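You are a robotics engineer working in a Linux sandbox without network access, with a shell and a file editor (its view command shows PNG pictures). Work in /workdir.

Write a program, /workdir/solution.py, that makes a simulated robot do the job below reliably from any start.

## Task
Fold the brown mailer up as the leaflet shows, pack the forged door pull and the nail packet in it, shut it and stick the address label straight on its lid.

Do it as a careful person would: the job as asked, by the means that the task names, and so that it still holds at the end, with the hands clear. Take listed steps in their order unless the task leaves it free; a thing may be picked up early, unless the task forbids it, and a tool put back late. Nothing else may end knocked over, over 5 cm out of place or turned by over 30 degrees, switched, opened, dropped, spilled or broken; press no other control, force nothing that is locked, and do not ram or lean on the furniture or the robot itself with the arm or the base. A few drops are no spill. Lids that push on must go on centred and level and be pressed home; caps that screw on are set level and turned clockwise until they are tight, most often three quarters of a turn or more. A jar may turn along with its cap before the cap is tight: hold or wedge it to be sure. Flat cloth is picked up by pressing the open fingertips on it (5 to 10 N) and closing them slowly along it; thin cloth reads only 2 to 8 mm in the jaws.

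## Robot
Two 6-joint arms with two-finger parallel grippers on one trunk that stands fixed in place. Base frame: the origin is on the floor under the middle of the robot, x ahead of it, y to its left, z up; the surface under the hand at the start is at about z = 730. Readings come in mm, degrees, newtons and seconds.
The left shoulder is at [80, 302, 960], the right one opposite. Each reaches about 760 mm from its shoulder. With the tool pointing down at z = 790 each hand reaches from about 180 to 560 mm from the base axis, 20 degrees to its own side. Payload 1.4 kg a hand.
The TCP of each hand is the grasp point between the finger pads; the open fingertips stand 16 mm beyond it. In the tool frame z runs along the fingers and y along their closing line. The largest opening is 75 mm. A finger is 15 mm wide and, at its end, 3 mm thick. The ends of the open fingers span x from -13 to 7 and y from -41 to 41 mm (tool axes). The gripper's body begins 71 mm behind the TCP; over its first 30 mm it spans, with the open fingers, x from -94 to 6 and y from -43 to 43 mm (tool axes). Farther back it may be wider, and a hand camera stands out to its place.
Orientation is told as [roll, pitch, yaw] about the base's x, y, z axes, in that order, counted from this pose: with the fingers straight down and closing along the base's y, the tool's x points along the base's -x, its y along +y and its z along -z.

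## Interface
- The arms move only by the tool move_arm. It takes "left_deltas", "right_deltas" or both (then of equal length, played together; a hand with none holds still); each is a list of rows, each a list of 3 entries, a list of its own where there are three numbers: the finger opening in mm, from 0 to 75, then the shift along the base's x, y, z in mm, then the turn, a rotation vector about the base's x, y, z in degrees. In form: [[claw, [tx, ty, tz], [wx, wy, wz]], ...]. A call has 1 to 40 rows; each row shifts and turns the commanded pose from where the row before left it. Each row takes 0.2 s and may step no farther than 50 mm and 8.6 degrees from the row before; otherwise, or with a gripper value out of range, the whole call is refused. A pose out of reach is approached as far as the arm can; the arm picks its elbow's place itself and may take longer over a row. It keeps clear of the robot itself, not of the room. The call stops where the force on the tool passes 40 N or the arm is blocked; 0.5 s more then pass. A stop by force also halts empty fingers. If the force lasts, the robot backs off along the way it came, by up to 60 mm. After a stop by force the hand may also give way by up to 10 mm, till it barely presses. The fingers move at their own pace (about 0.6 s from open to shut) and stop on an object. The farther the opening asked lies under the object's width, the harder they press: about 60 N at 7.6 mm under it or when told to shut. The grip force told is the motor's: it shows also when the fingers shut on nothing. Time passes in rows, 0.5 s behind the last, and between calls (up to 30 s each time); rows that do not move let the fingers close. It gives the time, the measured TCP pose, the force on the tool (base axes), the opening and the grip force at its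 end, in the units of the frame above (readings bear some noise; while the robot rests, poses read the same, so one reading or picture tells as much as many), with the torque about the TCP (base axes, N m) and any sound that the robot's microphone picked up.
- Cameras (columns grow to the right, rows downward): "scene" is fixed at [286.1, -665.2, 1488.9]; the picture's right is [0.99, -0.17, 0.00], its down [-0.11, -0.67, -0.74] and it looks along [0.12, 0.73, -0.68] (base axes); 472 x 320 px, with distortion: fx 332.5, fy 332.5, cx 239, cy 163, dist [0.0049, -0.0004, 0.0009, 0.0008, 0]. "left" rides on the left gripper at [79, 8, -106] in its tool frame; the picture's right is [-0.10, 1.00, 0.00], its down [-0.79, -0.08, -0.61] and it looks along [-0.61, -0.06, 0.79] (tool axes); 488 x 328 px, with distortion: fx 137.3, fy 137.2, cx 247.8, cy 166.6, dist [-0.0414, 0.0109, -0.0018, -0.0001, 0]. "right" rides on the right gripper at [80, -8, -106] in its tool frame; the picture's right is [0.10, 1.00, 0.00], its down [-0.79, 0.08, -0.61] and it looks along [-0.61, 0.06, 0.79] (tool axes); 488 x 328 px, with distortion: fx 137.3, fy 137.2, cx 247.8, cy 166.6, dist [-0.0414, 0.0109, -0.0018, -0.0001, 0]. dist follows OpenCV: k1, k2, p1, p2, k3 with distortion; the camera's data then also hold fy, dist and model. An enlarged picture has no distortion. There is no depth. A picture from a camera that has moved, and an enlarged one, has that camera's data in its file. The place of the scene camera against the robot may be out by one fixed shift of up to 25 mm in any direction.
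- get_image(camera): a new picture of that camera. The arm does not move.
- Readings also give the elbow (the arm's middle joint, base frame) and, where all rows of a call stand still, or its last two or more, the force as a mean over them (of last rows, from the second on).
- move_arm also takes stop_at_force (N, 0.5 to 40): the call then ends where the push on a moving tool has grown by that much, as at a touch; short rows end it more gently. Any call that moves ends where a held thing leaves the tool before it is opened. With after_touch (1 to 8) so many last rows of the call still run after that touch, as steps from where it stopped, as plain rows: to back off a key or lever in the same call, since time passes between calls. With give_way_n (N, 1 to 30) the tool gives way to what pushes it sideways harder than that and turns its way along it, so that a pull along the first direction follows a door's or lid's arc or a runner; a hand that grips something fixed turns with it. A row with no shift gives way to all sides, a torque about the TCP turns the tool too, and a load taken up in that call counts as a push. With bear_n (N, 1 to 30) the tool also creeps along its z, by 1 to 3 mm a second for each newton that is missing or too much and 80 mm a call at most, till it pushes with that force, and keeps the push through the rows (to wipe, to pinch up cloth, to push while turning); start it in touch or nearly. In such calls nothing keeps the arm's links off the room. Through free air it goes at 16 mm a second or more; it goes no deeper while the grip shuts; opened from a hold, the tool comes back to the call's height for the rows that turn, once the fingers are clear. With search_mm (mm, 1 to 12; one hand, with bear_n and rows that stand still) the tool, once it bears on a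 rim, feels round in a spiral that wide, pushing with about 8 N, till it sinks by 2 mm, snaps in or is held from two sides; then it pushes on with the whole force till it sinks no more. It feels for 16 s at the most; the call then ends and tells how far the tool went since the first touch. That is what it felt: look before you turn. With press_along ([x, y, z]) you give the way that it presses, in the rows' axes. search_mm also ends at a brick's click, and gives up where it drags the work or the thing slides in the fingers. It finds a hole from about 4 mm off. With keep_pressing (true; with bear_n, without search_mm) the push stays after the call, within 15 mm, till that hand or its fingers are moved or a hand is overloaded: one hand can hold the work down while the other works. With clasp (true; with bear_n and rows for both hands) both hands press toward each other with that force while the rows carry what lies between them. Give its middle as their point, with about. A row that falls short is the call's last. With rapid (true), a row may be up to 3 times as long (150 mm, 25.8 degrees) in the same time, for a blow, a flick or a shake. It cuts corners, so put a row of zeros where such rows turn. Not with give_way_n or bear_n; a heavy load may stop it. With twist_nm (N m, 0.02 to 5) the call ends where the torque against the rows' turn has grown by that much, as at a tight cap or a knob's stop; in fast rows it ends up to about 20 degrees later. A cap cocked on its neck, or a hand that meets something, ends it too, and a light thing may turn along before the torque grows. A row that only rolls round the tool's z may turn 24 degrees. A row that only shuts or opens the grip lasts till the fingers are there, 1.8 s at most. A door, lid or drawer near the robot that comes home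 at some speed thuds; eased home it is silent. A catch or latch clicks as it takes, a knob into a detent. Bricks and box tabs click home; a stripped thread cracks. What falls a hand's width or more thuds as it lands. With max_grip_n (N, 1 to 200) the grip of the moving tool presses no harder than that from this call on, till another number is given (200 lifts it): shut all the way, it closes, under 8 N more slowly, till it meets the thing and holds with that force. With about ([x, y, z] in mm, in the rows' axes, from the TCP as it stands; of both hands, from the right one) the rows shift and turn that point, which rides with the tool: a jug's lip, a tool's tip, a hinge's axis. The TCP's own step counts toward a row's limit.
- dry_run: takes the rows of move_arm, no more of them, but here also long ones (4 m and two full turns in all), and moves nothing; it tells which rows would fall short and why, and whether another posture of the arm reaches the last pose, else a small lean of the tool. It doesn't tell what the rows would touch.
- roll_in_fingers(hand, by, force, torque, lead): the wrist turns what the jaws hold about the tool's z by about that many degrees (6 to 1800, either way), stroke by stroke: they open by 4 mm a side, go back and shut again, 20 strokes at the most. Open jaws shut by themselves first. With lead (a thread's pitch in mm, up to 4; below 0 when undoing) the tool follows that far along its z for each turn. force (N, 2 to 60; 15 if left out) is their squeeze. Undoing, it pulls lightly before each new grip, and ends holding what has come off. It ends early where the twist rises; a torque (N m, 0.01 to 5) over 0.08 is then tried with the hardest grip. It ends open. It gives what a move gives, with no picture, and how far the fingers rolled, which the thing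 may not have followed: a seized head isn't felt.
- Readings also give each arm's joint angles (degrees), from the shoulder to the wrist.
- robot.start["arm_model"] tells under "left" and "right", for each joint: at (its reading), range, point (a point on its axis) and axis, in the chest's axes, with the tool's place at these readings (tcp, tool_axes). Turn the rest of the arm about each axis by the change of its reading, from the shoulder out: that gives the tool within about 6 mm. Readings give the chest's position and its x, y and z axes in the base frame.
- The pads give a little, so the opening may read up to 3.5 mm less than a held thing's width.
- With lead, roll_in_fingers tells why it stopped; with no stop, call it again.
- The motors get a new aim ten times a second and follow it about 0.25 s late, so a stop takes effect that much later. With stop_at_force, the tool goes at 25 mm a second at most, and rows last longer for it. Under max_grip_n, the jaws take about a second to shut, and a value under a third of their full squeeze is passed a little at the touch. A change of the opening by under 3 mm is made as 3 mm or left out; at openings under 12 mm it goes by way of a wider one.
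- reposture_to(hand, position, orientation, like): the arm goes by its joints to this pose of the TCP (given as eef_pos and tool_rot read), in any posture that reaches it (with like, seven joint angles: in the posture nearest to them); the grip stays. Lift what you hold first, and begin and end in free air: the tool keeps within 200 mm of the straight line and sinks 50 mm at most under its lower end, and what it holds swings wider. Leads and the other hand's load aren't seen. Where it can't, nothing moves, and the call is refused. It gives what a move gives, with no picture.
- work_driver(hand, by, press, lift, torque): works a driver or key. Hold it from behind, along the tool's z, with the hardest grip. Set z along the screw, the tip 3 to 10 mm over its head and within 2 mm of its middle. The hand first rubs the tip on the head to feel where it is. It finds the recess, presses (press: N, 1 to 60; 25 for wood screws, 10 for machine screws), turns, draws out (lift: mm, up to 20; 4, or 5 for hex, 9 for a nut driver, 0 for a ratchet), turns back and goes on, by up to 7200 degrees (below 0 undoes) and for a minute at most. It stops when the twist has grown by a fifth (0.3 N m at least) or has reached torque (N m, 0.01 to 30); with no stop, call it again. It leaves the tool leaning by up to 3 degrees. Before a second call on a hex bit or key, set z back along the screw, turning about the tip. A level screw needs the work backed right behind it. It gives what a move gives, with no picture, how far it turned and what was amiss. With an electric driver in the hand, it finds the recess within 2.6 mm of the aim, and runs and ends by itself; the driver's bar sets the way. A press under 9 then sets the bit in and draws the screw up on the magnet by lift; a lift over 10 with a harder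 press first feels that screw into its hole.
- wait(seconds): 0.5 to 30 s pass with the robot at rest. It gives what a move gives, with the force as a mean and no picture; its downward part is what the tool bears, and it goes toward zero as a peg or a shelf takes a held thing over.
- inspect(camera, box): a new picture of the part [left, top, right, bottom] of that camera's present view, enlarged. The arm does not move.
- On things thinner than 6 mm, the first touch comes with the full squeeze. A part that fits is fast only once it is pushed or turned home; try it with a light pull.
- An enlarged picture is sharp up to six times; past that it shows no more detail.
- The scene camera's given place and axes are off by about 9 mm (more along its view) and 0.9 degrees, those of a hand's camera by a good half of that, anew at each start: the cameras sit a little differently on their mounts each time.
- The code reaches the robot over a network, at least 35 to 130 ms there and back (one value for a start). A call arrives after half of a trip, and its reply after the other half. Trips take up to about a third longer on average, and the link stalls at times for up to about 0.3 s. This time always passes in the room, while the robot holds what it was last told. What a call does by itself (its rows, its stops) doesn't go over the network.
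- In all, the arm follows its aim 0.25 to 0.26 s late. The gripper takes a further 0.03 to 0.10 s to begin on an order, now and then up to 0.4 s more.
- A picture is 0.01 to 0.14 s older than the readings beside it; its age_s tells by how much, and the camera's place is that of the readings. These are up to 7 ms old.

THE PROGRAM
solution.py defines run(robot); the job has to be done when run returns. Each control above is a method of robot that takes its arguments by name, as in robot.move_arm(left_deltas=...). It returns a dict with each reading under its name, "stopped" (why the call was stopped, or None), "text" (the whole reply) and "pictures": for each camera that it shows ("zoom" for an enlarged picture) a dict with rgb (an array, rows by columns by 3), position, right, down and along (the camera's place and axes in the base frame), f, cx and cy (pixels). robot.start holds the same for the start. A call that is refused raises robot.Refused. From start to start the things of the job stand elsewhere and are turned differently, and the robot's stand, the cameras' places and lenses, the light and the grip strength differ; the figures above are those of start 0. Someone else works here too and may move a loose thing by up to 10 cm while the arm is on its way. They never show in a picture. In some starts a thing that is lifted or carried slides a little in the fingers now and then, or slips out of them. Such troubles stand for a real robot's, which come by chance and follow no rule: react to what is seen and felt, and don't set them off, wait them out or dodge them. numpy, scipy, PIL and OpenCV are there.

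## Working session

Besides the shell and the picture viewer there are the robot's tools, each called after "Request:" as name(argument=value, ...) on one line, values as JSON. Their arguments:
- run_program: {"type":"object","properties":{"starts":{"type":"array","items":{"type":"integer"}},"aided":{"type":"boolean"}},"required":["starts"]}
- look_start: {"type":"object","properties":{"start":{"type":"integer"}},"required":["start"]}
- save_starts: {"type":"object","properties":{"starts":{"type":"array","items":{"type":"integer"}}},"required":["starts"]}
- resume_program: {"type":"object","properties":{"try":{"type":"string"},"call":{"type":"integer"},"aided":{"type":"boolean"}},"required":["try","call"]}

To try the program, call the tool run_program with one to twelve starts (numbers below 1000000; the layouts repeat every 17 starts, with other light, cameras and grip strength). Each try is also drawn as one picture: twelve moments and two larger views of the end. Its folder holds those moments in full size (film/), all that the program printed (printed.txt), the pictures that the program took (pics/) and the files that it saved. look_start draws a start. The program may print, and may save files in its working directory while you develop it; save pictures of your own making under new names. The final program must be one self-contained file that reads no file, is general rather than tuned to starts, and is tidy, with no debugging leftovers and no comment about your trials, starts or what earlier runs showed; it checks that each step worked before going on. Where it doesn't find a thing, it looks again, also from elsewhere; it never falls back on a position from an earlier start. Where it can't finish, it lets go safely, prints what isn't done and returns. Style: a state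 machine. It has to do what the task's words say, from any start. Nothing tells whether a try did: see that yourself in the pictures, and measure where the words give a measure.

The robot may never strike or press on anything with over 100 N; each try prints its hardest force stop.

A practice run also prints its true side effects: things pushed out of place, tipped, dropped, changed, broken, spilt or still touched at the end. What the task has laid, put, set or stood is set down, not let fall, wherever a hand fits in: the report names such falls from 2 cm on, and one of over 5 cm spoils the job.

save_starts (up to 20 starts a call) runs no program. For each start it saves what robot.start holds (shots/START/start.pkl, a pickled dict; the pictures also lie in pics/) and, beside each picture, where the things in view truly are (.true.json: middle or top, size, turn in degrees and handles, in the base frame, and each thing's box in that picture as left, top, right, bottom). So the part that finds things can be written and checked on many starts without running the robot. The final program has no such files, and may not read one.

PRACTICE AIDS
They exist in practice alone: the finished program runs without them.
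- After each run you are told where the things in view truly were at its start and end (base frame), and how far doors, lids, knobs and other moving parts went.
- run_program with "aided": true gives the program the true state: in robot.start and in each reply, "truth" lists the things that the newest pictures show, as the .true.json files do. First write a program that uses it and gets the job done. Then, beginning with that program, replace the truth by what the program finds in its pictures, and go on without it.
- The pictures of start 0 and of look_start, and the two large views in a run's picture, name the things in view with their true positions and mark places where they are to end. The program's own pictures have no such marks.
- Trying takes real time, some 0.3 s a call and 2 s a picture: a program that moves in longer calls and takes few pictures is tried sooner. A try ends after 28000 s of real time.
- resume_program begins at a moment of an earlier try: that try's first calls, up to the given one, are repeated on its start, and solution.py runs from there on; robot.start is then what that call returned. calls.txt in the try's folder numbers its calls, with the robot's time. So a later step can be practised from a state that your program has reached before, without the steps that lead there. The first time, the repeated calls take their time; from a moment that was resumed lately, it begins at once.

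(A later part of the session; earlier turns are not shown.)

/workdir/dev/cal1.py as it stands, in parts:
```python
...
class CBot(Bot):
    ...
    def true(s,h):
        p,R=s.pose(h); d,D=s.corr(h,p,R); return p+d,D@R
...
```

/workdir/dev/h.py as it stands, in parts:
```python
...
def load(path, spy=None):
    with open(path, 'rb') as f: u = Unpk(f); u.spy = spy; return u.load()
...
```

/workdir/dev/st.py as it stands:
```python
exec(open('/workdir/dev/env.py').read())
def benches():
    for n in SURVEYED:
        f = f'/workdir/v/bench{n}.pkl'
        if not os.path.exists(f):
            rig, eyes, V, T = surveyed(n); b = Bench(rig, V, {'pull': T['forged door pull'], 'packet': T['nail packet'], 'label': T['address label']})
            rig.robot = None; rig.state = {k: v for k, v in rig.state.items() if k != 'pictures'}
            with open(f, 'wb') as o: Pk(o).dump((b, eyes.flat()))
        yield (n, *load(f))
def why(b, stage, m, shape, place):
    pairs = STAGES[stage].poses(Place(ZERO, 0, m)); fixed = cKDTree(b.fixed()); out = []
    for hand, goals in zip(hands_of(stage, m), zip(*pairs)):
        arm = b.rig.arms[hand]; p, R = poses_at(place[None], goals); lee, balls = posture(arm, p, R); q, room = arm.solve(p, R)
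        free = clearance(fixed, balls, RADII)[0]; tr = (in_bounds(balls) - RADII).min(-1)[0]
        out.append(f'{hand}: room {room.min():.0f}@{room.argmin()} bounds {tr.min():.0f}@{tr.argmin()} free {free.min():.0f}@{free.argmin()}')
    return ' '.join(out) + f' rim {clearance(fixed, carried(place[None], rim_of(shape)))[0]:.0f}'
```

```bash
cd /workdir; cat src/j_plan.py; cat dev/lq.py
```

```text
# ---------------------------------------------------------------- where to work

# A stage's poses, the yaw that suits it, and the hand that works, with the place's mirror at 1.
Stage = namedtuple('Stage', 'poses yaw hand')
STAGES = {'walls': Stage(wall_poses, -180, 'left'), 'side': Stage(side_poses, -90, 'right'),
          'wing': Stage(wing_poses, -90, 'right'), 'tuck': Stage(tuck_poses, -90, 'right'),
          'shut': Stage(shut_poses, -90, 'right')}
# A way to take the label: the hand, the fingers' turn toward the label's long side, and their slope.
Pinch = namedtuple('Pinch', 'hand turn slope')


def hands_of(stage, mirror):
    hand = STAGES[stage].hand
    return (hand, OTHER[hand])[::mirror]


def carried(places, points):
    """Points given for the mailer at the origin, with the mailer at each of these places (x, y, yaw)."""
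    return points @ inverse(Rz(places[..., 2])) + places[..., None, :] * [1, 1, 0]


def poses_at(places, goals):
    return (carried(places, np.array([goal.tcp() for goal in goals])),
            Rz(places[:, None, 2]) @ np.array([goal.R for goal in goals]))


def posture(arm, p, R, claw=40):
    """The leeway that an arm has from its limits and from the trunk in these poses, and the balls that cover it."""
    q, room = arm.solve(p, R)
    read = 2 * q - arm.bent(q, arm.errors)
    balls = arm.cover(read, claw)
    trunk = (in_bounds(balls) - RADII).min(-1)
    return np.minimum(np.minimum(room, arm.room(read)) - 3, trunk / 2), arm.cover(q, claw)


def apart(balls, others):
    return (norm(balls[..., :, None, :] - others[..., None, :, :]) - RADII[:, None] - RADII).min((-1, -2))


def clearance(tree, points, radii=0):
    return (tree.query(points, distance_upper_bound=85)[0].clip(0, 85) - radii).min(-1)


def rim_of(shape):
    return placed(np.r_[0, 0, 0, shape[3:]], RIM_PANEL[::3], RIM[::3])


def assess(rig, stage, mirror, shape, places, trees):
    """The arms' least leeway through a stage at each place, and how far it all keeps from each tree's points."""
    pairs = STAGES[stage].poses(Place(ZERO, 0, mirror))
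    leeways, balls = zip(*[posture(rig.arms[hand], *poses_at(places, goals))
                           for hand, goals in zip(hands_of(stage, mirror), zip(*pairs))])
    rim = carried(places, rim_of(shape))
    return (np.min(leeways, (0, 2)), apart(*balls).min(1),
            [np.minimum(clearance(tree, rim), clearance(tree, np.concatenate(balls, 1), RADII).min(1)) for tree in trees])


class Bench:
    """What stands on the bench, and where there is room to work."""

    def __init__(self, rig, views, places):
        self.rig, self.places, self.edge = rig, places, near_edge(views)
        self.furniture = furniture(views, places['label'])

    def fixed(self):
        return np.r_[self.furniture, outline_of('label', self.places['label'])]

    def loose(self):
        return {name: outline_of(name, place) for name, place in self.places.items() if name != 'label'}

    def points(self, without=None):
        return np.concatenate([self.fixed(), *[points for name, points in self.loose().items() if name != without]])

    def stations(self, stage, mirror, shape):
        """Places for a stage, the present one first; the merit of each; and which loose things are in its way."""
        fixed, loose = cKDTree(self.fixed()), {name: cKDTree(points) for name, points in self.loose().items()}
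        usual = vec(380, 40, STAGES[stage].yaw if mirror > 0 else 180 - STAGES[stage].yaw)

        def rate(places):
            leeway, gap, (free, *others) = assess(self.rig, stage, mirror, shape, places, [fixed, *loose.values()])
            blocked = {name: room < 12 for name, room in zip(loose, others)}
            footing = carried(places, grid((-60, 60), (-54, 54), [0]))[..., 0].min(1) - self.edge + 5
            odd = np.hypot(norm((places - usual)[:, :2]) / 60, wrap(places - usual)[:, 2] / 12)
            far = np.hypot(norm((places - shape[:3])[:, :2]) / 150, wrap(places - shape[:3])[:, 2] / 45)
            merit = np.min([leeway, (free - 8) / 2, footing], 0).clip(None, 10) + gap.clip(None, 8) / 2 - odd - far
            if stage == 'shut':
                merit += np.max(list(self.labelling(places).values()), 0) - 8
            return places, merit - 3 * sum(blocked.values()), blocked

        places = usual + grid(np.arange(-80, 81, 20), np.arange(-180, 281, 20), span(48, 8))
        pairs = STAGES[stage].poses(Place(ZERO, 0, mirror))
        for hand, goals in zip(hands_of(stage, mirror), zip(*pairs)):
            places = places[self.rig.arms[hand].solve(*poses_at(places, goals))[1].min(1) > 2]
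        places, merit, _ = rate(np.r_[[shape[:3]], places[clearance(fixed, carried(places, rim_of(shape))) > 8]])
        nearby = places[np.argsort(-merit)[:3], None] + grid(span(7, 7), span(7, 7), span(3, 3))
        return rate(np.r_[places[:1], nearby.reshape(-1, 3)])

    def labelling(self, places):
        """How well each way of taking the label suits, with the shut box at each of these places."""
        label, fixed, merits = self.places['label'], cKDTree(self.fixed()), {}
        feeder = cKDTree(np.r_[self.furniture, label.world(grid(span(60, 6), np.arange(2, 120, 6), np.arange(0, 76, 6)))])
        for hand, arm in self.rig.arms.items():
            L, P = Place(label.xy, label.yaw, -SIDE[hand]), Place(ZERO, 0, -SIDE[hand])
            dabs = [dab(P, -38, 15), dab(P, 38, 2)]
            helper = posture(self.rig.arms[OTHER[hand]], *poses_at(places, dabs), 24)[0].min(1)
            for angle in range(25, 101, 10):
                pinches = [Pinch(hand, angle, slope) for slope in range(12, 40, 5)]
                goals = [label_pinch(L, pinch, *step) for pinch in pinches for step in ((36, 95), (30, 73), (0, 73), (8, 105))]
                leeway, balls = posture(arm, *poses_at(ZERO[None], goals), 26)
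                reach = np.minimum(leeway, clearance(feeder, balls[..., 10:, :], RADII[10:]) + 5).reshape(-1, 4).min(1)
                merit = reach.clip(None, 8) - np.arange(len(pinches)) ** 2 / 5 - abs(angle - 70) / 15
                pinch = pinches[merit.argmax()]
                lays = [label_lay(P, pinch, 70, back=20), label_lay(P, pinch, 6), label_lay(P, pinch, 10, out=45)]
                leeway, balls = posture(arm, *poses_at(places, lays), 10)
                room = np.minimum(np.minimum(leeway, clearance(fixed, balls, RADII)).min(1), helper)
                merits[pinch] = merit.max() + (room - 8).clip(None, 0)
        return merits

    def way(self, shape, end):
        """Two straight legs that take the mailer to a place, and the loose things that lie in their way."""
        start, rim = shape[:3], rim_of(shape)
        fixed, loose = cKDTree(self.fixed()), {name: cKDTree(points) for name, points in self.loose().items()}
        detours = grid(span(125, 25), span(175, 25), span(45, 15))
        vias = between(start, end).mean(0) + detours[np.argsort(norm(detours * (1, 1, 3)))]
        least = min(12, clearance(fixed, carried(np.stack([start, end]), rim)).min() - 3)
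        vias = vias[(vias[:, 0] > max(self.edge + 40, 270)) & (clearance(fixed, carried(vias, rim)) > least)]
        ways = []
        for via in [end, *vias[:150]]:
            legs = between(start, via), between(via, end)
            swept = carried(np.concatenate(legs), rim)
            if clearance(fixed, swept).min() > least:
                ways.append((legs, [name for name, tree in loose.items() if clearance(tree, swept[2:]).min() < 9]))
                if not ways[-1][1] or len(ways) > 25:
                    break
        if not ways:
            raise Trouble('no way to move the mailer')
        return min(ways, key=lambda way: len(way[1]))

    def parking(self, name, swept):
        """A place to the side for a loose thing, away from these points."""
        side = np.sign(self.places[name].xy[1])
        places = grid(np.arange(self.edge + 90, 520, 20), side * np.arange(380, 521, 20), [0])
        outline = carried(places, outline_of(name, Place(ZERO, 0))[::5])
        room = np.minimum(clearance(cKDTree(self.points(without=name)), outline), clearance(cKDTree(swept), outline))
        return Place(places[(room + abs(places[:, 1]) / 8 - abs(places[:, 0] - 360) / 30).argmax()], 0)


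def between(start, end):
    """Places along the straight way from one to another."""
    step = np.r_[(end - start)[:2], wrap(end[2] - start[2])]
    return start + np.linspace(0, 1, int(norm(step / (12, 12, 3))) + 2)[:, None] * step
exec(open('/workdir/dev/st.py').read())
FING=np.array([(x,y,z) for z,xs,t in ((16,(-5,7),2),(0,(-18,7),5),(-10,(-27,7),7),(-25,(-40,7),12),(-39,(-55,7),17),(-50,(-75,7),22),(-62,(-93,7),30)) for x in np.linspace(*xs,5) for y in (13,13+t,-13,-13-t)])
def pg(L,turn,slope,out,z,x=29,y=-12):
    R = L.axes @ Rz(turn) @ Rx(-90 - slope) @ Rz(180) * [1, L.mirror, 1]
    return Goal(L.world((x + out * sin(turn), y - out * cos(turn), z)), R, 26, vec(1, 0, 16), ZERO)
for n,b,flat in benches():
    if n not in [int(a) for a in sys.argv[1:]]: continue
    label=b.places['label']; print(n,label.xy.round(),round(label.yaw))
    for hand,arm in b.rig.arms.items():
        L=Place(label.xy,label.yaw,-SIDE[hand])
        for slope in (7,12,17,22,27):
            out=[]
            for t in range(35,116,10):
                goals=[pg(L,t,slope,*s) for s in ((36,95),(30,73),(0,73),(8,105))]
                p,R=poses_at(ZERO[None],goals); lee=posture(arm,p,R,26)[0].min()
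                g=goals[2]; q=L.local(g.tcp()+FING@g.R.T); d=np.max([abs(q[:,0])-60,1-q[:,1],q[:,2]-75],0).min()
                if lee>-6: out.append(f"{t}:{lee:.0f}/{d:.0f}")
            if out: print(' ',hand,slope,*out)
```

```bash
cd /workdir; sed -n 1,25p src/y_job.py; sed -n 288,460p src/y_job.py; sed -n 130,153p src/i_poses.py; sed -n 1,120p src/x_hands.py; sed -n 168,216p src/x_hands.py
```

```text
# ---------------------------------------------------------------- the job

ATTEMPTS = 5
# The hinges that each state may move; * stands for the side that is worked on.
IN_PLAY = {'curl_lid': ('lid', 'tuck'), 'front_wall': ('front', 'lid', 'front ear+', 'front ear-'),
           'raise_lid': ('back', 'lid', 'tuck'), 'back_wall': ('front', 'back', 'lid', 'back ear+', 'back ear-'),
           'ears': ('front', 'back', 'front ear*', 'back ear*'),
           'side_wall': ('front', 'back', 'front ear*', 'back ear*', 'outer*', 'top*', 'inner*'),
           'pack': ('lid',), 'wing': ('lid', 'wing*'), 'tuck': ('lid', 'tuck'), 'shut': ('lid', 'tuck')}
CLICKED = {'front': 90.5, 'back': 89.5, 'front ear*': 89.5, 'back ear*': 89.5, 'outer*': 89.5, 'top*': 87, 'inner*': 92}
# How a lid that has been let go may stand: shut, ajar with its flap inside, with the flap on the front wall, or open.
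LID_RESTS = [{'lid': lid, 'tuck': tuck} for lid, tuck in ((91, 88), (70, 100), (52, 62), (28, 72))]


class Job(Worker):
    """The state machine. Each state looks first, does what is left of its step, checks it and names the next."""

    FIRST = 'survey'
    pinch = None

    def survey(self):
        rig, eyes, views, scenes = self.rig, self.eyes, [], [self.eyes.take('scene')]
        unseen = grid(np.arange(150, 800, 20), span(600, 20), [0])
        return 'shut'

    def shut(self):
        """Gets the tuck flap into the box and presses the lid home."""
        rig = self.rig
        self.watch(rivals=LID_RESTS if self.attempt else ())
        if self.angle('lid') < 25:
            self.station('shut', 1, -1)
        work, hold = hands_of('shut', self.mirror)
        if self.angle('lid') > 62 and self.angle('tuck') > 80:
            self.approach({work: on_lid(self.place(), self.angle('lid')).shifted(35 * UP)})
        else:
            self.steer_in(work, hold)
        P = self.place()
        rig.go(work, *[on_lid(P, lid, push) for lid, push in ((86, 6), (91, 8), (91, 16))], speed=4)
        rig.wait(8)
        rig.go(work, on_lid(P, 90).shifted(15 * UP), on_lid(P, 90).shifted(70 * UP), speed=12)
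        self.watch({**LID_RESTS[0], 'wing+': 96, 'wing-': 96}, rivals=LID_RESTS[1:])
        if self.angle('lid') < 87:
            raise Trouble('the lid does not stay shut')
        return 'take_label'

    def steer_in(self, work, hold):
        """Lowers the lid by the tuck flap and bends that in behind the front wall, with the other hand as a stop
        behind the box. Ends with a finger on the lid."""
        rig, P, lid, tuck = self.rig, self.place(), self.lid_lean(), self.angle('tuck')
        self.approach({work: on_tuck(P, lid, tuck, 25, 25)})
        rig.go(work, on_tuck(P, lid, tuck, 4, 25), speed=8)
        steps = (5, 82), (18, 79), (30, 75), (40, 71), (48, 68), (53, 66)
        rig.follow(work, [on_tuck(P, *step, 2) for step in steps if step[0] > min(lid, 50)], speed=8)
        P = self.look({'lid': 54, 'tuck': 68}, 8, clear=True)
        rig.travel(hold, backstop(P, 90, 45))
        rig.press({hold: backstop(P, 67, 0)}, 18)
        rig.follow(work, [on_tuck(P, 55, bend) for bend in (75, 84, 92, 99, 105)], speed=5, every=1, again=1)
        for inward in (0, 3.5, 7):
            if inward:
                rig.follow(work, [guiding(P, inward - 43, 84)], speed=3, onward=True)
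            P = self.look({'lid': 56, 'tuck': 106}, 8, clear=True)
            if self.angle('tuck') > 98:
                break
        log('bend', inward)
        if self.angle('tuck') < 90:
            raise Trouble('the tuck flap does not bend in')
        steps = (inward - 43, 78), (inward - 43, 72), (inward - 43, 66), (inward - 45, 61), (inward / 2 - 47, 57), (-48, 55)
        rig.follow(work, [guiding(P, *step) for step in steps], speed=3, every=1, onward=True)
        rig.go(work, on_lid(P, 82, 4, 8, 42), on_lid(P, 85, 4), speed=3, spin=3)
        rig.go(hold, backstop(P, 75, 10), backstop(P, 90, 50), speed=20)

    def take_label(self):
        rig, merits = self.rig, self.bench.labelling(self.tracker.shape[None, :3])
        self.pinch = pinch = max(merits, key=merits.get)
        hand, last = pinch.hand, self.bench.places['label']
        log('pinch', pinch, merits[pinch])
        self.retire(OTHER[hand])
        edge = last.world(grid((-70, 70), (-40, 70), [75]))
        found = seek(self.views_of(hand, edge.mean(0), 230, (170, 130), edge), 'label', last.xy, (140, 140))
        if not found:
            raise Trouble('the label is not found on its feeder')
        L = Place(found.xy, found.yaw, -SIDE[hand])
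        log('label', L.xy, L.yaw)
        rig.travel(hand, label_pinch(L, pinch, 36, 95, 26))
        rig.follow(hand, [label_pinch(L, pinch, out, 74, 26) for out in (32, 26, 0)], every=1, again=1)
        peek(self, 'in', L.world((0, 0, 75)))
        rig.grip(hand, 0)
        peek(self, 'grip', L.world((0, 0, 75)))
        rig.go(hand, label_pinch(L, pinch, 4, 85), label_pinch(L, pinch, 8, 105), speed=3)
        rig.go(hand, label_pinch(L, pinch, 8, 105).shifted(40 * UP), speed=8)
        peek(self, 'off', L.world((0, -30, 75)))
        P = Place(ZERO, 0, L.mirror)
        held = label_lay(P, pinch, 48)
        rig.cargo[hand] = (P.world(hanging(grid(span(37, 9), span(22, 11), [0]), 48)) - held.tcp()) @ held.R
        return 'stick_label'

    def label_on_feeder(self):
        last, hand = self.bench.places['label'], OTHER[self.pinch.hand]
        views = self.views_of(hand, last.origin + 75 * UP, 260, (150,))
        xs, ys = (at + span(70, 1) for at in last.xy)
        return find(views, 'stuck label', xs, ys, last.yaw + span(20, 2), 75)[1] > THINGS['stuck label'].least

    def label_over(self, hand, P, name, heights):
        """Sees the label on or over the lid; `heights` gives its height at points in the box's frame."""
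        view = self.eyes.take(hand, P.world(grid((-90, 90), (-56, 56), (LID, LID + 45))))
        xs, ys = (at + span(75, 1) for at in P.xy)
        floor = heights(P.local(plane(xs, ys, 0)))[..., 2]
        place, score = find([view], name, xs, ys, P.yaw + span(24, 1), floor)
        log('seen', name, P.local(place.origin), wrap(place.yaw - P.yaw), round(score, 2))
        peek(self, 'seen', P.world((0, 0, LID)))
        return place if score > THINGS[name].least else None

    def stick_label(self):
        rig, pinch = self.rig, self.pinch
        work, helper = pinch.hand, OTHER[pinch.hand]
        self.mirror = -SIDE[work]
        P = aim = self.place()
        rig.travel(work, label_lay(P, pinch, 70, back=20))
        rig.go(work, label_lay(P, pinch, 52), speed=8)
        self.face(helper, P.world((-15, 0, LID + 20)), 210, azimuth(-P.axes[:, 0]), 76)
        for _ in range(4):
            seen = self.label_over(helper, P, 'held label', lambda points: hanging(points, 52))
            if not seen:
                break
            shift, twist = P.world((0, 1, 0))[:2] - seen.xy, wrap(P.yaw - seen.yaw)
            if norm(shift) < 2 and abs(twist) < 1.5:
                break
            aim = Place(aim.xy + shift, aim.yaw + twist, self.mirror)
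            rig.go(work, label_lay(aim, pinch, 52), speed=5)
        if not seen and self.label_on_feeder():
            rig.cargo[work] = NOTHING
            raise Trouble('the label has stayed on its feeder', 'take_label')
        rig.go(work, *[label_lay(aim, pinch, height, back=back) for height, back in ((30, 0), (18, 3), (6, 5))], speed=3)
        rig.cargo[work] = NOTHING
        peek(self, 'down', P.world((0, 0, LID)))
        rig.travel(helper, dab(P, -28, 40))
        self.rub(helper, P, (-28, -4))
        rig.go(work, label_lay(aim, pinch, 10, 10, 5), speed=2)
        rig.go(work, *[label_lay(aim, pinch, 10, 10, 5, out) for out in (15, 45)], speed=3)
        rig.go(work, label_lay(aim, pinch, 45, 10, 5, 60), speed=15)
        peek(self, 'out', P.world((0, 0, LID)))
        return 'smooth_label'

    def rub(self, hand, P, xs):
        """Presses on the lid at one x after another, and stays down at the last."""
        for x in xs:
            here = P.local(self.rig.tip(hand))[0]
            self.rig.go(hand, dab(P, here, 13), dab(P, x, 13), speed=8)
            self.rig.go(hand, dab(P, x, 3), dab(P, x, 2, 8), speed=4)

    def smooth_label(self):
        rig, helper, P = self.rig, OTHER[self.pinch.hand], self.place()
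        self.rub(helper, P, (12, 26, 38, -16, -38))
        rig.go(helper, dab(P, -38, 45), speed=12)
        self.retire(self.pinch.hand)
        self.face(helper, P.world((0, 0, LID)), 230, azimuth(-P.axes[:, 0]), 70)
        seen = self.label_over(helper, P, 'stuck label', lambda points: 0 * points + LID)
        if not seen or norm(seen.xy - P.xy) > 12 or abs(wrap(seen.yaw - P.yaw)) > 6:
            print('the label is not stuck straight in the middle of the lid')
        return 'done'

    def step(self, state):
        """Runs a state and gives the next. After a trouble it lets go, and as a rule gives the same state again."""
        if self.tracker:
            self.tracker.in_play = [self.hinge(name) for name in IN_PLAY.get(state, ())]
        try:
            following = getattr(self, state)()
        except (Trouble, ValueError, self.rig.robot.Refused) as trouble:
            log('TROUBLE', state, repr(trouble))
            print(f'{state}: {trouble.args[0]}')
            self.attempt, self.unsure = self.attempt + 1, True
            self.let_go()
            if self.attempt >= ATTEMPTS:
                return 'give_up'
            return trouble.args[1] if isinstance(trouble, Trouble) and trouble.args[1:] else state
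        self.attempt = 0
        return following

    def give_up(self):
        """Sets down what a hand still carries, and takes both hands away."""
        rig = self.rig
        for hand in [h for h in HANDS if len(rig.cargo[h])]:
            with suppress(Trouble):
                rig.go(hand, rig.goal[hand]._replace(p=vec(*rig.tip(hand)[:2], TABLE + 8)), speed=5, stop_at_force=12)
            rig.grip(hand, min(75, rig.width(hand) + 15))
            rig.cargo[hand] = NOTHING
        self.let_go()
        for hand in HANDS:
            with suppress(Trouble):
                self.retire(hand)

# The farthest poses of each stage, in pairs that are taken together: of the hand that works, and of the other.

def label_pinch(L, pinch, out, z, claw=0):
    """Fingers above and below the corner of the label that overhangs its feeder."""
    R = L.axes @ Rz(pinch.turn) @ Rx(-90 - pinch.slope) @ Rz(180) * [1, L.mirror, 1]
    return Goal(L.world((32 + out * sin(pinch.turn), -12 - out * cos(pinch.turn), z)), R, claw, vec(1, 0, 16), ZERO)


def label_lay(P, pinch, height, claw=0, back=0, out=0):
    """The held label over the shut lid, its free end lowest."""
    R = P.axes @ Ry(-25) @ Rx(-10 * cos(pinch.turn)) @ Rz(pinch.turn) @ Rx(-90) @ Rz(180) * [1, P.mirror, 1]
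    return Goal(P.world((28 + back, -11, LID + height)) - out * R[:, 2], R, claw, vec(1, 0, 16), ZERO)


def hanging(points, height):
    """Points in the box's frame, raised onto the label as it hangs from fingers at this height over the lid."""
    return points * [1, 1, 0] + np.multiply.outer(LID + height - (28 - points[..., 0]) * tan(32), UP)


def dab(P, x, height, push=0):
    return P.goal((x, 1, LID + height), lean=(-30, 0), cam=180, claw=24, push=(0, 0, -push))




# ---------------------------------------------------------------- what all steps share

# Where a hand looks from at first: x, y (toward its own side), height, lean ahead and aside, and camera side.
SURVEY = [(330, 170, 290, -20, 0, 180), (400, 330, 290, -15, 0, 100), (360, 300, 160, -35, 45, -135),
          (360, 240, 130, -10, 30, -90), (380, 60, 160, -20, 50, -120), (280, -40, 240, -40, 20, -165),
          (420, -40, 130, -50, -20, -165), (380, 80, 130, -5, -15, 120), (440, 20, 160, -15, 50, 30),
          (260, 100, 160, 25, 55, 135), (330, 480, 220, -10, 0, 120)]
REST = (340, 520, 230, -10, 15, 120)
# Small panels far from the middle, by which the flat blank is dragged.
DRAG_POINTS = np.r_[both((110, 80), (110, -80), (170, 0), (98, 168), (30, 232), (50, -80)), [(0, -78)]]
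# For each thing to pack: its y in the box and how far off it may lie along x and y, the fingertips' height on it,
# its width in the jaws and how much wider they open, whether it is round there, and the tilt that keeps the hand
# off the lid.
Packing = namedtuple('Packing', 'y slack height width spare round dodge')
PACKING = {'packet': Packing(19, (30, 8), 4, 35.7, 24, False, -14), 'pull': Packing(-22, (6, 9), 6, 9.3, 44, True, 0)}


def aloft(hand, x, y, z, ahead, aside, cam):
    return Place(ZERO, 0).goal((x, SIDE[hand] * y, z), (ahead, SIDE[hand] * aside), SIDE[hand] * cam, 75)


class Worker:
    """Looks, lets go, and moves the mailer and the loose things about. `mirror` tells the side that is worked on."""

    def __init__(self, robot):
        self.rig = Rig(robot)
        self.eyes = Eyes(self.rig)
        self.bench = self.tracker = None
        self.mirror, self.packed, self.attempt, self.unsure = 1, [], 0, False
        self.posts = {hand: (None, ZERO) for hand in HANDS}

    def hinge(self, name):
        return name.replace('*', '+' if self.mirror > 0 else '-')

    def angle(self, name):
        return self.tracker.shape[AT[self.hinge(name)]]

    def lid_lean(self):
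        return self.angle('back') + self.angle('lid') - 90

    def place(self):
        return Place(self.tracker.shape, self.tracker.shape[2], self.mirror)

    def sided(self, angles):
        return {self.hinge(name): angle for name, angle in dict(angles).items()}

    def look(self, expected=(), slide=4, clear=False, rivals=()):
        """Sees how the mailer stands. `expected` names the hinges that have moved, with their likely angles,
        and `rivals` lists other sets of angles that may have come about."""
        self.tracker.look(self.sided(expected), slide, clear, rivals)
        self.map_obstacles()
        return self.place()

    def map_obstacles(self, without=None):
        self.rig.obstacles = cKDTree(np.r_[self.bench.points(without), self.tracker.points()])

    def watch(self, expected=(), slide=4, rivals=()):
        """Takes both hands back to where they see the whole mailer, and looks."""
        self.tracker.shape = self.tracker.guess(self.sided(expected))
        self.map_obstacles()
        points = self.tracker.points()
        middle = (points.min(0) + points.max(0)) / 2
        far = 215 + 0.55 * norm(points - middle).max()
        for hand in sorted(HANDS, key=lambda h: SIDE[h] * self.rig.tip(h)[1]):
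            goal, target = self.posts[hand]
            if goal is not self.rig.goal[hand] or norm(target - middle) > 25:
                self.face(hand, middle, far, (115, 145, 85)[self.attempt % 3] * SIDE[hand])
                self.posts[hand] = self.rig.goal[hand], middle
        if self.unsure:
            expected, slide, self.unsure = {name: self.angle(name) for name in self.tracker.in_play}, 10, False
        return self.look(expected, slide, True, rivals)

    def face(self, hand, *sight):
        """Takes an idle hand to where it sees a point."""
        try:
            self.rig.travel(hand, self.eyes.vantage(hand, *sight))
        except Trouble:
            self.retire(OTHER[hand])
            self.rig.travel(hand, self.eyes.vantage(hand, *sight))

    def let_go(self):
        """Opens the hands that carry nothing a little, and draws those that are near something back the way they point."""
        rig = self.rig
        for hand in sorted([h for h in HANDS if not len(rig.cargo[h])], key=lambda h: rig.goal[h].push.any()):
            p, R = rig.pose(hand)
            here = Goal(p, R, min(75, rig.width(hand) + 18 * (rig.width(hand) > 1)), ZERO, ZERO)
            with suppress(Trouble):
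                rig.go(hand, here, here, max_grip_n=200)
            gaps = rig.gaps(hand, rig.joints(hand)[None], here.claw)[0]
            with suppress(Trouble):
                if gaps[1:4].min() < 0:
                    rig.go(hand, here.shifted(-45 * R[:, 2] + 15 * UP), speed=12)
                elif gaps[-1] < 20:
                    rig.go(hand, here.shifted(vec(0, 30 * SIDE[hand], 15)), speed=12)

    def station(self, stage, *mirrors):
        """Brings the mailer to a place that suits a stage; gives the hand that works and the other."""
        for attempt in range(12):
            self.watch(slide=10 if attempt else 4)
            shape = self.tracker.shape
            options = [(mirror, *self.bench.stations(stage, mirror, shape)) for mirror in mirrors]
            self.mirror, places, merit, blocked = max(options, key=lambda option: option[2].max())
            mirrors = [self.mirror]
            best = merit.argmax()
            if merit[0] > merit[best] - 2 - 0.3 * attempt or len(between(shape[:3], places[best])) < 3 + attempt // 4:
                best = 0
            legs, in_way = self.bench.way(shape, places[best]) if best else ([places[:1]], [])
            in_way += [name for name in blocked if blocked[name][best]]
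            if in_way:
                swept = carried(np.concatenate(legs), rim_of(shape)).reshape(-1, 3)
                self.transfer(in_way[0], lambda: self.bench.parking(in_way[0], swept))
            elif best:
                path = legs[0] if norm((legs[0][-1] - legs[0][0]) / (12, 12, 3)) > 1 else legs[1]
                (self.carry if self.angle('front') > 45 else self.drag)(path)
            else:
                return hands_of(stage, self.mirror)
        raise Trouble('the mailer does not get to its place')

        self.tracker.shape[:3] = path[last]
        self.leave_wall(hand, places[-1], z, claw, **grip)

    def approach(self, goals):
        """Takes one idle hand or both to their goals. The other hand makes room if need be."""
        def room(hand):
            end = self.rig.arms[hand].reading(goals[hand])
            return self.rig.gaps(hand, end[None], goals[hand].claw)[0, -1]

        for hand in sorted(goals, key=room, reverse=True):
            idle = self.rig.goal[OTHER[hand]] is not goals.get(OTHER[hand])
            if idle and room(hand) < 0:
                self.retire(OTHER[hand])
            try:
                self.rig.travel(hand, goals[hand])
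            except NoWay:
                if not idle:
                    raise
                self.retire(OTHER[hand])
                self.rig.travel(hand, goals[hand])

    def retire(self, hand):
        self.rig.travel(hand, aloft(hand, *REST))

    def take_wall(self, hand, P, z, claw, **grip):
        self.approach({hand: clamp(P, 85, claw, **grip)})
        self.rig.go(hand, clamp(P, 62, claw, **grip))
        self.rig.go(hand, clamp(P, z, claw, **grip), speed=12)
        if not 1 < self.rig.grip(hand, 0) < 6:
            raise Trouble('the front wall is not in the jaws')

    def leave_wall(self, hand, P, z, claw, **grip):
        self.rig.go(hand, clamp(P, z, **grip), speed=5)
        self.rig.grip(hand, claw - 4)
        self.rig.go(hand, clamp(P, 85, claw - 4, **grip))

    def views_of(self, hand, target, far, sides, points=None, high=68):
        """Pictures of a point from these azimuths, counted toward the hand's own side, with the mailer masked."""
        views = []
        for side in sides:
            self.face(hand, target, far, side * SIDE[hand], high)
            views.append(self.glance(hand, points))
        return views

    def glance(self, hand, points=None):
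        view, mailer = self.eyes.take(hand, points), self.tracker.points()
        view.hide(np.r_[[ZERO], mailer[mailer[:, 2] > TABLE + 8]])
        return view
```

```bash
cd /workdir; grep -n -i "label" src/h_things.py src/g_eyes.py src/f_fit.py src/a_math.py src/d_mailer.py; cat dev/st.py
```

```text
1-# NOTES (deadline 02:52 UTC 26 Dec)
2:- Leaflet: 1 flat; 2 raise front+back wall; 3 ears in; 4 side outer walls up+top; 5 inner walls down (tabs click in slots); 6 wings+tuck flap bent; 7 lid shut (wings+flap inside); 8 label centred, long side along the lid's long side.
3-- run_program output is long (~2.5k tokens a start): print little. Program cwd = runs/NNN_startS (can pickle logs there). mont.py OUT cols scale files -> montage.
4-- Command pose persists across calls; ~2-3 mm hysteresis. move_arm returns no pictures. Call = rows*0.2+0.6 s.
5-- Mailer frame: origin base panel centre ("brown mailer" centre), x long, y to lid, yaw as truth yaw. card ~2.6 thick. hinges: front/back y=-+54, lid y=105, tuck y=209.5 (to 253.3, x+-72.5), wings x=+-77.3 (to 118.7), ears x=+-85 (to 134.7; y 57..103), outer wall x=+-88.2, top 139.4, inner 146 (to 195, tabs 197.7), slots x 79.3..83.8,y 17..39.5; front wall to y=-105, notch r 10.7
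6-- Finger (tool frame): tip z=16, x -5..7, ~2 thick; straight edge x=7 (camera side); sloping edge (-20,-2),(-40,-25),(-55,-39),(-75,-50),(-93,-54); thickness 5@z=0, 7@-10, 11@-22, 17@-38, 25@-55; base z=-62; rails z -75..-95, y+-43; motor cyl r30 at x=-43; camera cube 20mm at x 70..100, z -107..-137, on stalk z=-125.
7-- dev/base.py + dev/eN.py concatenated -> solution.py for experiments (Bot class).
8-- log(R/G) separates card from wood (step ~0.08). dev/flat.py fits cam pose on flat blank (works). Arm error = joint offsets (up to 5 deg) + J3 sag 0.28deg/Nm + cam mount (up to 14mm!) + base shift ~5mm + small backlash; residual ~1mm (dev/t4.py). Sim runs ~1.5x real time.
--
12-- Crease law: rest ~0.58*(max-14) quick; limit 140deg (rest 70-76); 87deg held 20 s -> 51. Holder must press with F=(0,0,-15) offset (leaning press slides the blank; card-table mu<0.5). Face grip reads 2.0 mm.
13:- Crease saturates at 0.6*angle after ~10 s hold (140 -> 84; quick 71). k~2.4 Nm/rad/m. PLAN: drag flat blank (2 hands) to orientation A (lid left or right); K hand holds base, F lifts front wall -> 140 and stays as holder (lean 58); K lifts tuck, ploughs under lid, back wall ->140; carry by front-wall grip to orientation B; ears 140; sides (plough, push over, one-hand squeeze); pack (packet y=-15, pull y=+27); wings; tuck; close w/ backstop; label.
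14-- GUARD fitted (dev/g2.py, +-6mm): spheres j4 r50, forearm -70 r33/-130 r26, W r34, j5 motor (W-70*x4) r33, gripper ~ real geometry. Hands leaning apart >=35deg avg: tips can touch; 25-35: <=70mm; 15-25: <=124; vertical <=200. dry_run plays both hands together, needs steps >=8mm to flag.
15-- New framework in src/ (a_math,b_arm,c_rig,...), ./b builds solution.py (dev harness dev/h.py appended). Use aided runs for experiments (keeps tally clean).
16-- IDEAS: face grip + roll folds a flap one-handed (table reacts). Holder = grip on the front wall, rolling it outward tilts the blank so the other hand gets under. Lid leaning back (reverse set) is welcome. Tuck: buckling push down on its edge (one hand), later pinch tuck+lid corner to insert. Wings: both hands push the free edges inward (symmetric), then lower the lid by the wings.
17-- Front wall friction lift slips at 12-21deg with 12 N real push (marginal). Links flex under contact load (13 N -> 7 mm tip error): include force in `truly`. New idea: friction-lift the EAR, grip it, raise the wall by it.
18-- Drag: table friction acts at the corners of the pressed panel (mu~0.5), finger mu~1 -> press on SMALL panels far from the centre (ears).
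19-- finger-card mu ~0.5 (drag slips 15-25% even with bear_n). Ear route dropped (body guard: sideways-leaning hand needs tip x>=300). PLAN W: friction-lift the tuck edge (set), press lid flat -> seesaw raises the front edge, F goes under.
--
src/h_things.py:15:    'label': Thing([Patch((0, 0, 75), (44.5, 22.5), 0, (1.3, -1, -1), (0, 1, 2, 3)),
src/h_things.py:17:    'held label': Thing([Patch((0, 0, 0), (37.3, 22.5), 0, (0.5, -3, -2), (0, 1, 2, 3))], 0.3, 0, None, None),
src/h_things.py:18:    'stuck label': Thing([Patch((0, 0, 0), (44.5, 22.5), 0, (0.5, -3, -2), (0, 1, 2, 3))], 0.5, 0, None, None)}
src/h_things.py:87:    turns, weight = (360, 1) if name == 'label' else (180, np.maximum(open_bench(views, xs, ys), there))
src/h_things.py:91:    xs, ys = (at + span(140 if name == 'label' else 85, 1) for at in rough.xy)
exec(open('/workdir/dev/env.py').read())
def benches():
    for n in SURVEYED:
        f = f'/workdir/v/bench{n}.pkl'
        if not os.path.exists(f):
            rig, eyes, V, T = surveyed(n); b = Bench(rig, V, {'pull': T['forged door pull'], 'packet': T['nail packet'], 'label': T['address label']})
            rig.robot = None; rig.state = {k: v for k, v in rig.state.items() if k != 'pictures'}
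            with open(f, 'wb') as o: Pk(o).dump((b, eyes.flat()))
        yield (n, *load(f))
def why(b, stage, m, shape, place):
    pairs = STAGES[stage].poses(Place(ZERO, 0, m)); fixed = cKDTree(b.fixed()); out = []
    for hand, goals in zip(hands_of(stage, m), zip(*pairs)):
        arm = b.rig.arms[hand]; p, R = poses_at(place[None], goals); lee, balls = posture(arm, p, R); q, room = arm.solve(p, R)
        free = clearance(fixed, balls, RADII)[0]; tr = (in_bounds(balls) - RADII).min(-1)[0]
        out.append(f'{hand}: room {room.min():.0f}@{room.argmin()} bounds {tr.min():.0f}@{tr.argmin()} free {free.min():.0f}@{free.argmin()}')
    return ' '.join(out) + f' rim {clearance(fixed, carried(place[None], rim_of(shape)))[0]:.0f}'
```

```bash
cd /workdir; ls runs | grep 088 | tr '\n' ' '; ls runs/088_start29 | head -30 | tr '\n' ' '; tail -30 runs/088_start29/trace.txt | cut -c1-170; cat pv; grep -n "def peek" -A14 dev/h.py; cat dev/lp.py
```

```text
088_start13 088_start14 088_start17 088_start19 088_start20 088_start22 088_start23 088_start24 088_start26 088_start29 088_start32 088_start8 calls.txt ck_0.pkl film.png looks.pkl moves.pkl printed.txt solution.py trace.txt 767 1547s move_arm step:740/stick_label:692 lF[2 1 0] g74.9 rF[ 0 -2  4] g0.0  
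769 1552s move_arm stick_label:693/face:77 lF[0 2 2] g74.9 rF[-1 -1  3] g0.0  
seen held label [-11.6 -70.5   0. ] 9.0 0.19
#771 seen [281.0, -355.0, 730.0] -73.0 box [ 317.9 -262.8    0. ] 1 tilt 180 [0. 1.]
773 1561s move_arm face:79/retire:189 lF[-1  2  0] g74.9 rF[ 2 -1 -2] g74.9  
774 1567s move_arm views_of:207/face:80 lF[ 1 -4  3] g74.9 rF[ 1 -2 -2] g74.9  
776 1577s move_arm step:740/stick_label:706 lF[1 0 1] g74.9 rF[ 4 -4  2] g0.0  
777 1585s move_arm step:740/stick_label:706 lF[0 0 0] g74.9 rF[-1  0  2] g0.0  
778 1594s move_arm step:740/stick_label:706 lF[0 0 1] g74.9 rF[-5  0  0] g0.0  
779 1598s move_arm step:740/stick_label:706 lF[0 0 0] g74.9 rF[-1 -1  2] g0.0  
TROUBLE stick_label Trouble('right hand out of reach, approached as far as the arm can')
780 1599s move_arm step:745/let_go:89 lF[-4  7 -1] g74.9 rF[-1 -1  2] g0.0  
781 1601s move_arm step:745/let_go:95 lF[ 4 -8  1] g74.9 rF[-1 -1  2] g0.0  
== stick_label @781 cpu 329
TROUBLE stick_label NoWay('the left arm is in the way')
782 1602s move_arm step:745/let_go:89 lF[-6  9 -3] g74.9 rF[ 0 -1  2] g0.0  
783 1603s move_arm step:745/let_go:95 lF[ 5 -8  1] g74.9 rF[-1 -1  2] g0.0  
== stick_label @783 cpu 329
TROUBLE stick_label NoWay('the left arm is in the way')
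784 1604s move_arm step:745/let_go:89 lF[-4  6 -2] g74.9 rF[0 0 2] g0.0  
== stick_label @784 cpu 329
TROUBLE stick_label NoWay('the left arm is in the way')
785 1605s move_arm step:745/let_go:89 lF[-5  9 -3] g74.9 rF[ 0 -1  2] g0.0  
== stick_label @785 cpu 329
guard right 0
guard right 20
guard right 45
TROUBLE stick_label NoWay('the left arm is in the way')
789 1609s move_arm step:745/let_go:89 lF[-2  4 -1] g74.9 rF[-1 -1  1] g0.0  
== give_up @789 cpu 331
#!/usr/bin/env python3
"""./pv RUN cols scale calls... : montage of logged pictures (a call number, or a-b)"""
import sys,pickle,numpy as np,cv2
from PIL import Image
L=pickle.load(open(f'/workdir/runs/{sys.argv[1]}/log.pkl','rb')); cols,sc=int(sys.argv[2]),float(sys.argv[3]); ims=[]
for a in sys.argv[4:]:
    lo,hi=int(a.split('-')[0]),int(a.split('-')[-1])
    for l in L:
        if lo<=l['n']<=hi:
            im=cv2.resize(l['pic']['rgb'],(int(488*sc),int(328*sc)),interpolation=cv2.INTER_AREA if sc<1 else cv2.INTER_CUBIC); cv2.putText(im,f"{l['n']} {l['cam']}",(3,14),0,.45,(255,255,0),1); ims.append(im)
while len(ims)%cols: ims.append(ims[0]*0)
Image.fromarray(np.vstack([np.hstack(ims[k:k+cols]) for k in range(0,len(ims),cols)])).save('/workdir/v/m.png')
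39:def peek(job, tag, at):
40-    job.eyes.take('scene', at + grid((-70, 70), (-70, 70), (-20, 40))); t = SPY.truth['address label']; b = SPY.truth['brown mailer']; B = Place(b['centre'], b['yaw'])
41-    log(f'#{SPY.n}', tag, t['centre'], t['yaw'], 'box', B.local(t['centre']), round(wrap(t['yaw'] - b['yaw'])), 'tilt', t['tilt'], np.array(t['foot_top_z']) - 730)
42-TRUE = {'front': 'front wall', 'back': 'back wall', 'lid': 'lid', 'tuck': 'tuck flap'}
43-for mark, sd in (('+', 'right'), ('-', 'left')): TRUE.update({k + mark: f'{sd} {v}' for k, v in {'front ear': 'front ear', 'back ear': 'back ear', 'wing': 'lid wing', 'outer': 'outer wall', 'top': 'wall top', 'inner': 'inner wall'}.items()})
44-def true_shape(T, gauge):
45-    A, B = gauge; t = T['brown mailer']
46-    return np.r_[B.world(A.local(t['centre']))[:2], wrap(t['yaw'] + B.yaw - A.yaw), [T.get(TRUE[n], {}).get('now', 0) for n in NAMES[1:]]]
47-def brief(shape): return f'({shape[0]:.0f},{shape[1]:.0f},{shape[2]:.0f}) ' + ' '.join(f"{''.join(w[0] for w in n.split())}{n[-1] if n[-1] in '+-' else n[1]}{shape[AT[n]]:.0f}" for n in NAMES[1:] if abs(shape[AT[n]]) > 2.5)
48-REAL = Tracker.estimate
49-def estimate(self, views, guess, moved, slide, clear):
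50-    if not hasattr(self, 'gauge'): t = SPY.truth0; self.gauge = Place(t['centre'], t['yaw']), Place(self.eyes.flat(), self.eyes.flat()[2])
51-    true = true_shape(SPY.truth, self.gauge); fr = [f for f in traceback.extract_stack() if JOB0 < f.lineno < JOB1 and f.filename == traceback.extract_stack()[-1].filename]
52-    fit = REAL(self, views, guess, moved, slide, clear); miss = np.r_[(fit.shape - true)[:2], wrap(fit.shape - true)[2:]]
53-    SPY.looks.append(dict(n=SPY.n, where='/'.join(f'{f.name}:{f.lineno - JOB0}' for f in fr[1:-1]), before=self.shape.copy(), guess=guess.copy(), expected=moved, locked=set(self.locked), slide=slide, true=true.copy(), got=fit.shape.copy(), share=fit.share(), tilt=SPY.truth['brown mailer']['tilt'], unknowns=self.eyes.unknowns, wood=self.eyes.wood, loads=[v.load for v in views]))
exec(open('/workdir/dev/st.py').read())
def pinch_goal(L,turn,slope,roll,out,z):
    R = L.axes @ Rz(turn) @ Rx(-90 - slope) @ Rz(roll) * [1, L.mirror, 1]
    return Goal(L.world((29 + out * sin(turn), -12 - out * cos(turn), z)), R, 26, vec(1, 0, 16), ZERO)
for n,b,flat in benches():
    label=b.places['label']; feeder = cKDTree(np.r_[b.furniture, label.world(grid(span(60, 6), np.arange(2, 120, 6), np.arange(0, 76, 6)))]); out=[]
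    for hand,arm in b.rig.arms.items():
      for mir in (-SIDE[hand],SIDE[hand]):
        for roll in (180,0):
            L=Place(label.xy,label.yaw,mir); best=[]
            for slope in (7,12,17,22,27,32):
                turns=list(range(5,116,10))
                goals=[pinch_goal(L,t,slope,roll,*s) for t in turns for s in ((30,73),(0,73),(8,105))]
                p,R=poses_at(ZERO[None],goals); q,room=arm.solve(p,R); read=2*q-arm.bent(q,arm.errors); balls=arm.cover(read,26)
                parts=np.stack([np.minimum(room,arm.room(read))-3,(in_bounds(balls)-RADII).min(-1)/2,clearance(feeder,arm.cover(q,26)[...,10:,:],RADII[10:])+5],-1).reshape(-1,3,3).min(1)
                k=parts.min(1).argmax(); best.append((slope,turns[k],parts[k]))
            ok=[x for x in best if x[2].min()>3]; x=ok[0] if ok else max(best,key=lambda x:x[2].min())
            if x[2].min()>-12: out.append(f"{hand[0]}{'n' if mir==-SIDE[hand] else 'f'}{roll} s{x[0]} t{x[1]} {x[2].round().astype(int)}")
    print(n,label.xy.round(),round(label.yaw),*out,sep=' ')
```

```bash
cd /workdir; grep -E "^#|pinch|^label|seen" runs/088_start29/trace.txt | tail -12 | cut -c1-150; for s in 8 14 19 22 23 24 26 32 20; do echo "-- $s"; grep -E "^#[0-9]+ (in|grip|off)|^pinch" runs/088_start$s/trace.txt | cut -c1-120 | head -4; done; python3 - <<'E'
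import json,glob
for f in glob.glob('/workdir/shots/3/*scene*.true.json')[:1]+glob.glob('/workdir/shots/3/pics/*scene*.true.json')[:1]:
    for t in (lambda d: d if isinstance(d,list) else d.get('things',d))(json.load(open(f))):
        if 'label' in str(t)[:80] or 'feeder' in str(t)[:80]: print(t)
E
```

```text
#719 shut (435,34,-89) fr90 ba90 li54 tu69 fe+90 be+90 w+97 o+90 t+81 i+98 fe-90 be-90 w-96 o-89 t-92 i-88 ERR [-2.1 -0.9  1.2] 0.65 
#729 shut (446,22,-74) fr90 ba92 li78 tu66 fe+90 be+90 w+97 o+90 t+81 i+98 fe-90 be-90 w-96 o-89 t-92 i-88 ERR [-21.   -4.8  -0.4] 0.39 tuck:30 BAD
#733 shut (446,22,-74) fr90 ba91 li56 tu98 fe+90 be+90 w+97 o+90 t+81 i+98 fe-90 be-90 w-96 o-89 t-92 i-88 ERR [-0.2 -0.3  0.5] 0.70 
#737 shut (446,22,-74) fr90 ba91 li54 tu129 fe+90 be+90 w+97 o+90 t+81 i+98 fe-90 be-90 w-96 o-89 t-92 i-88 ERR [ 0.7 -0.8  0.3] 0.69 tuck:-10 
#748 watch (446,22,-74) fr89 ba91 li91 tu88 fe+90 be+90 w+97 o+90 t+81 i+98 fe-90 be-90 w-96 o-89 t-92 i-88 ERR [-1.  -0.5  0.2] 0.75 
pinch Pinch(hand='right', turn=55, slope=32) [3.1]
label [ 300. -328.] -72.0
#760 in [302.0, -328.0, 805.0] -72.0 box [ 297.7 -235.2   75. ] 2 tilt 0 [75. 76.]
#762 grip [281.0, -355.0, 732.0] -73.0 box [ 317.9 -262.8    2. ] 1 tilt 177 [0. 5.]
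#765 off [281.0, -355.0, 730.0] -73.0 box [ 317.9 -262.8    0. ] 1 tilt 180 [0. 1.]
seen held label [-11.6 -70.5   0. ] 9.0 0.19
#771 seen [281.0, -355.0, 730.0] -73.0 box [ 317.9 -262.8    0. ] 1 tilt 180 [0. 1.]
-- 8
pinch Pinch(hand='left', turn=65, slope=12) [7.7]
#758 in [451.0, -119.0, 805.0] -123.0 box [228.7 137.4  75. ] -15 tilt 0 [75. 76.]
#760 grip [451.0, -119.0, 809.0] -123.0 box [228.7 137.4  79. ] -15 tilt 0 [75. 82.]
#763 off [449.0, -111.0, 863.0] -123.0 box [221.7 133.  133. ] -15 tilt 18 [119. 147.]
-- 14
pinch Pinch(hand='left', turn=75, slope=17) [7.5]
#849 in [395.0, -119.0, 805.0] -87.0 box [246.4 100.3  75. ] 26 tilt 0 [75. 76.]
#851 grip [395.0, -119.0, 805.0] -87.0 box [246.4 100.3  75. ] 26 tilt 0 [75. 76.]
#854 off [394.0, -111.0, 864.0] -87.0 box [239.4  96.2 134. ] 26 tilt 23 [116. 152.]
-- 19
pinch Pinch(hand='left', turn=75, slope=12) [7.7]
#847 in [425.0, -362.0, 805.0] -61.0 box [394.    4.9  75. ] 30 tilt 0 [75. 76.]
#849 grip [425.0, -362.0, 808.0] -61.0 box [394.    4.9  78. ] 30 tilt 0 [75. 82.]
#852 off [418.0, -354.0, 865.0] -61.0 box [386.1  -2.3 135. ] 30 tilt 18 [121. 149.]
-- 22
pinch Pinch(hand='left', turn=65, slope=12) [7.7]
#866 in [506.0, -197.0, 805.0] -92.0 box [229.5  83.   75. ] -3 tilt 0 [75. 76.]
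#868 grip [506.0, -197.0, 808.0] -92.0 box [229.5  83.   78. ] -3 tilt 0 [75. 81.]
#871 off [500.0, -191.0, 865.0] -93.0 box [223.4  77.1 135. ] -4 tilt 19 [121. 150.]
-- 23
pinch Pinch(hand='right', turn=75, slope=12) [7.7]
#881 in [514.0, -289.0, 805.0] -121.0 box [296.7 184.8  75. ] -28 tilt 0 [75. 76.]
#883 grip [514.0, -289.0, 808.0] -121.0 box [296.7 184.8  78. ] -28 tilt 0 [75. 82.]
#886 off [506.0, -296.0, 865.0] -121.0 box [304.1 177.2 135. ] -28 tilt 19 [121. 149.]
-- 24
pinch Pinch(hand='left', turn=75, slope=12) [7.7]
#755 in [334.0, -326.0, 805.0] -96.0 box [356. -86.  75.] -6 tilt 0 [75. 76.]
#757 grip [334.0, -327.0, 808.0] -95.0 box [357. -86.  78.] -5 tilt 1 [75. 81.]
#760 off [331.0, -317.0, 862.0] -96.0 box [347. -89. 132.] -6 tilt 19 [117. 146.]
-- 26
pinch Pinch(hand='left', turn=65, slope=12) [7.7]
#730 in [586.0, -218.0, 805.0] -87.0 box [255.1 169.2  75. ] 1 tilt 0 [75. 76.]
#732 grip [586.0, -218.0, 804.0] -87.0 box [255.1 169.2  74. ] 1 tilt 0 [72. 76.]
#735 off [582.0, -214.0, 867.0] -90.0 box [250.9 165.3 137. ] -2 tilt 19 [123. 152.]
-- 32
pinch Pinch(hand='left', turn=65, slope=12) [7.7]
#875 in [373.0, -343.0, 805.0] -118.0 box [362.2   5.7  75. ] -29 tilt 0 [75. 76.]
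#877 grip [373.0, -343.0, 809.0] -118.0 box [362.2   5.7  79. ] -29 tilt 2 [75. 82.]
#880 off [372.0, -335.0, 862.0] -118.0 box [354.1   4.8 132. ] -29 tilt 19 [117. 146.]
-- 20
pinch Pinch(hand='left', turn=95, slope=22) [-10.]
#759 in [320.0, -398.0, 805.0] -69.0 box [ 423.3 -101.4   75. ] 20 tilt 0 [75. 76.]
#761 grip [320.0, -402.0, 805.0] -67.0 box [ 427.3 -101.5   75. ] 22 tilt 0 [75. 76.]
#764 off [320.0, -402.0, 805.0] -67.0 box [ 427.3 -101.5   75. ] 22 tilt 0 [75. 76.]
{'name': 'address label', 'centre': [319.0, -396.0, 805.0], 'size': [89.0, 45.0, 0.0], 'yaw': -69.0, 'tilt': 0, 'foot_top_z': [805.0, 806.0], 'box': [250, 247, 296, 294]}
```

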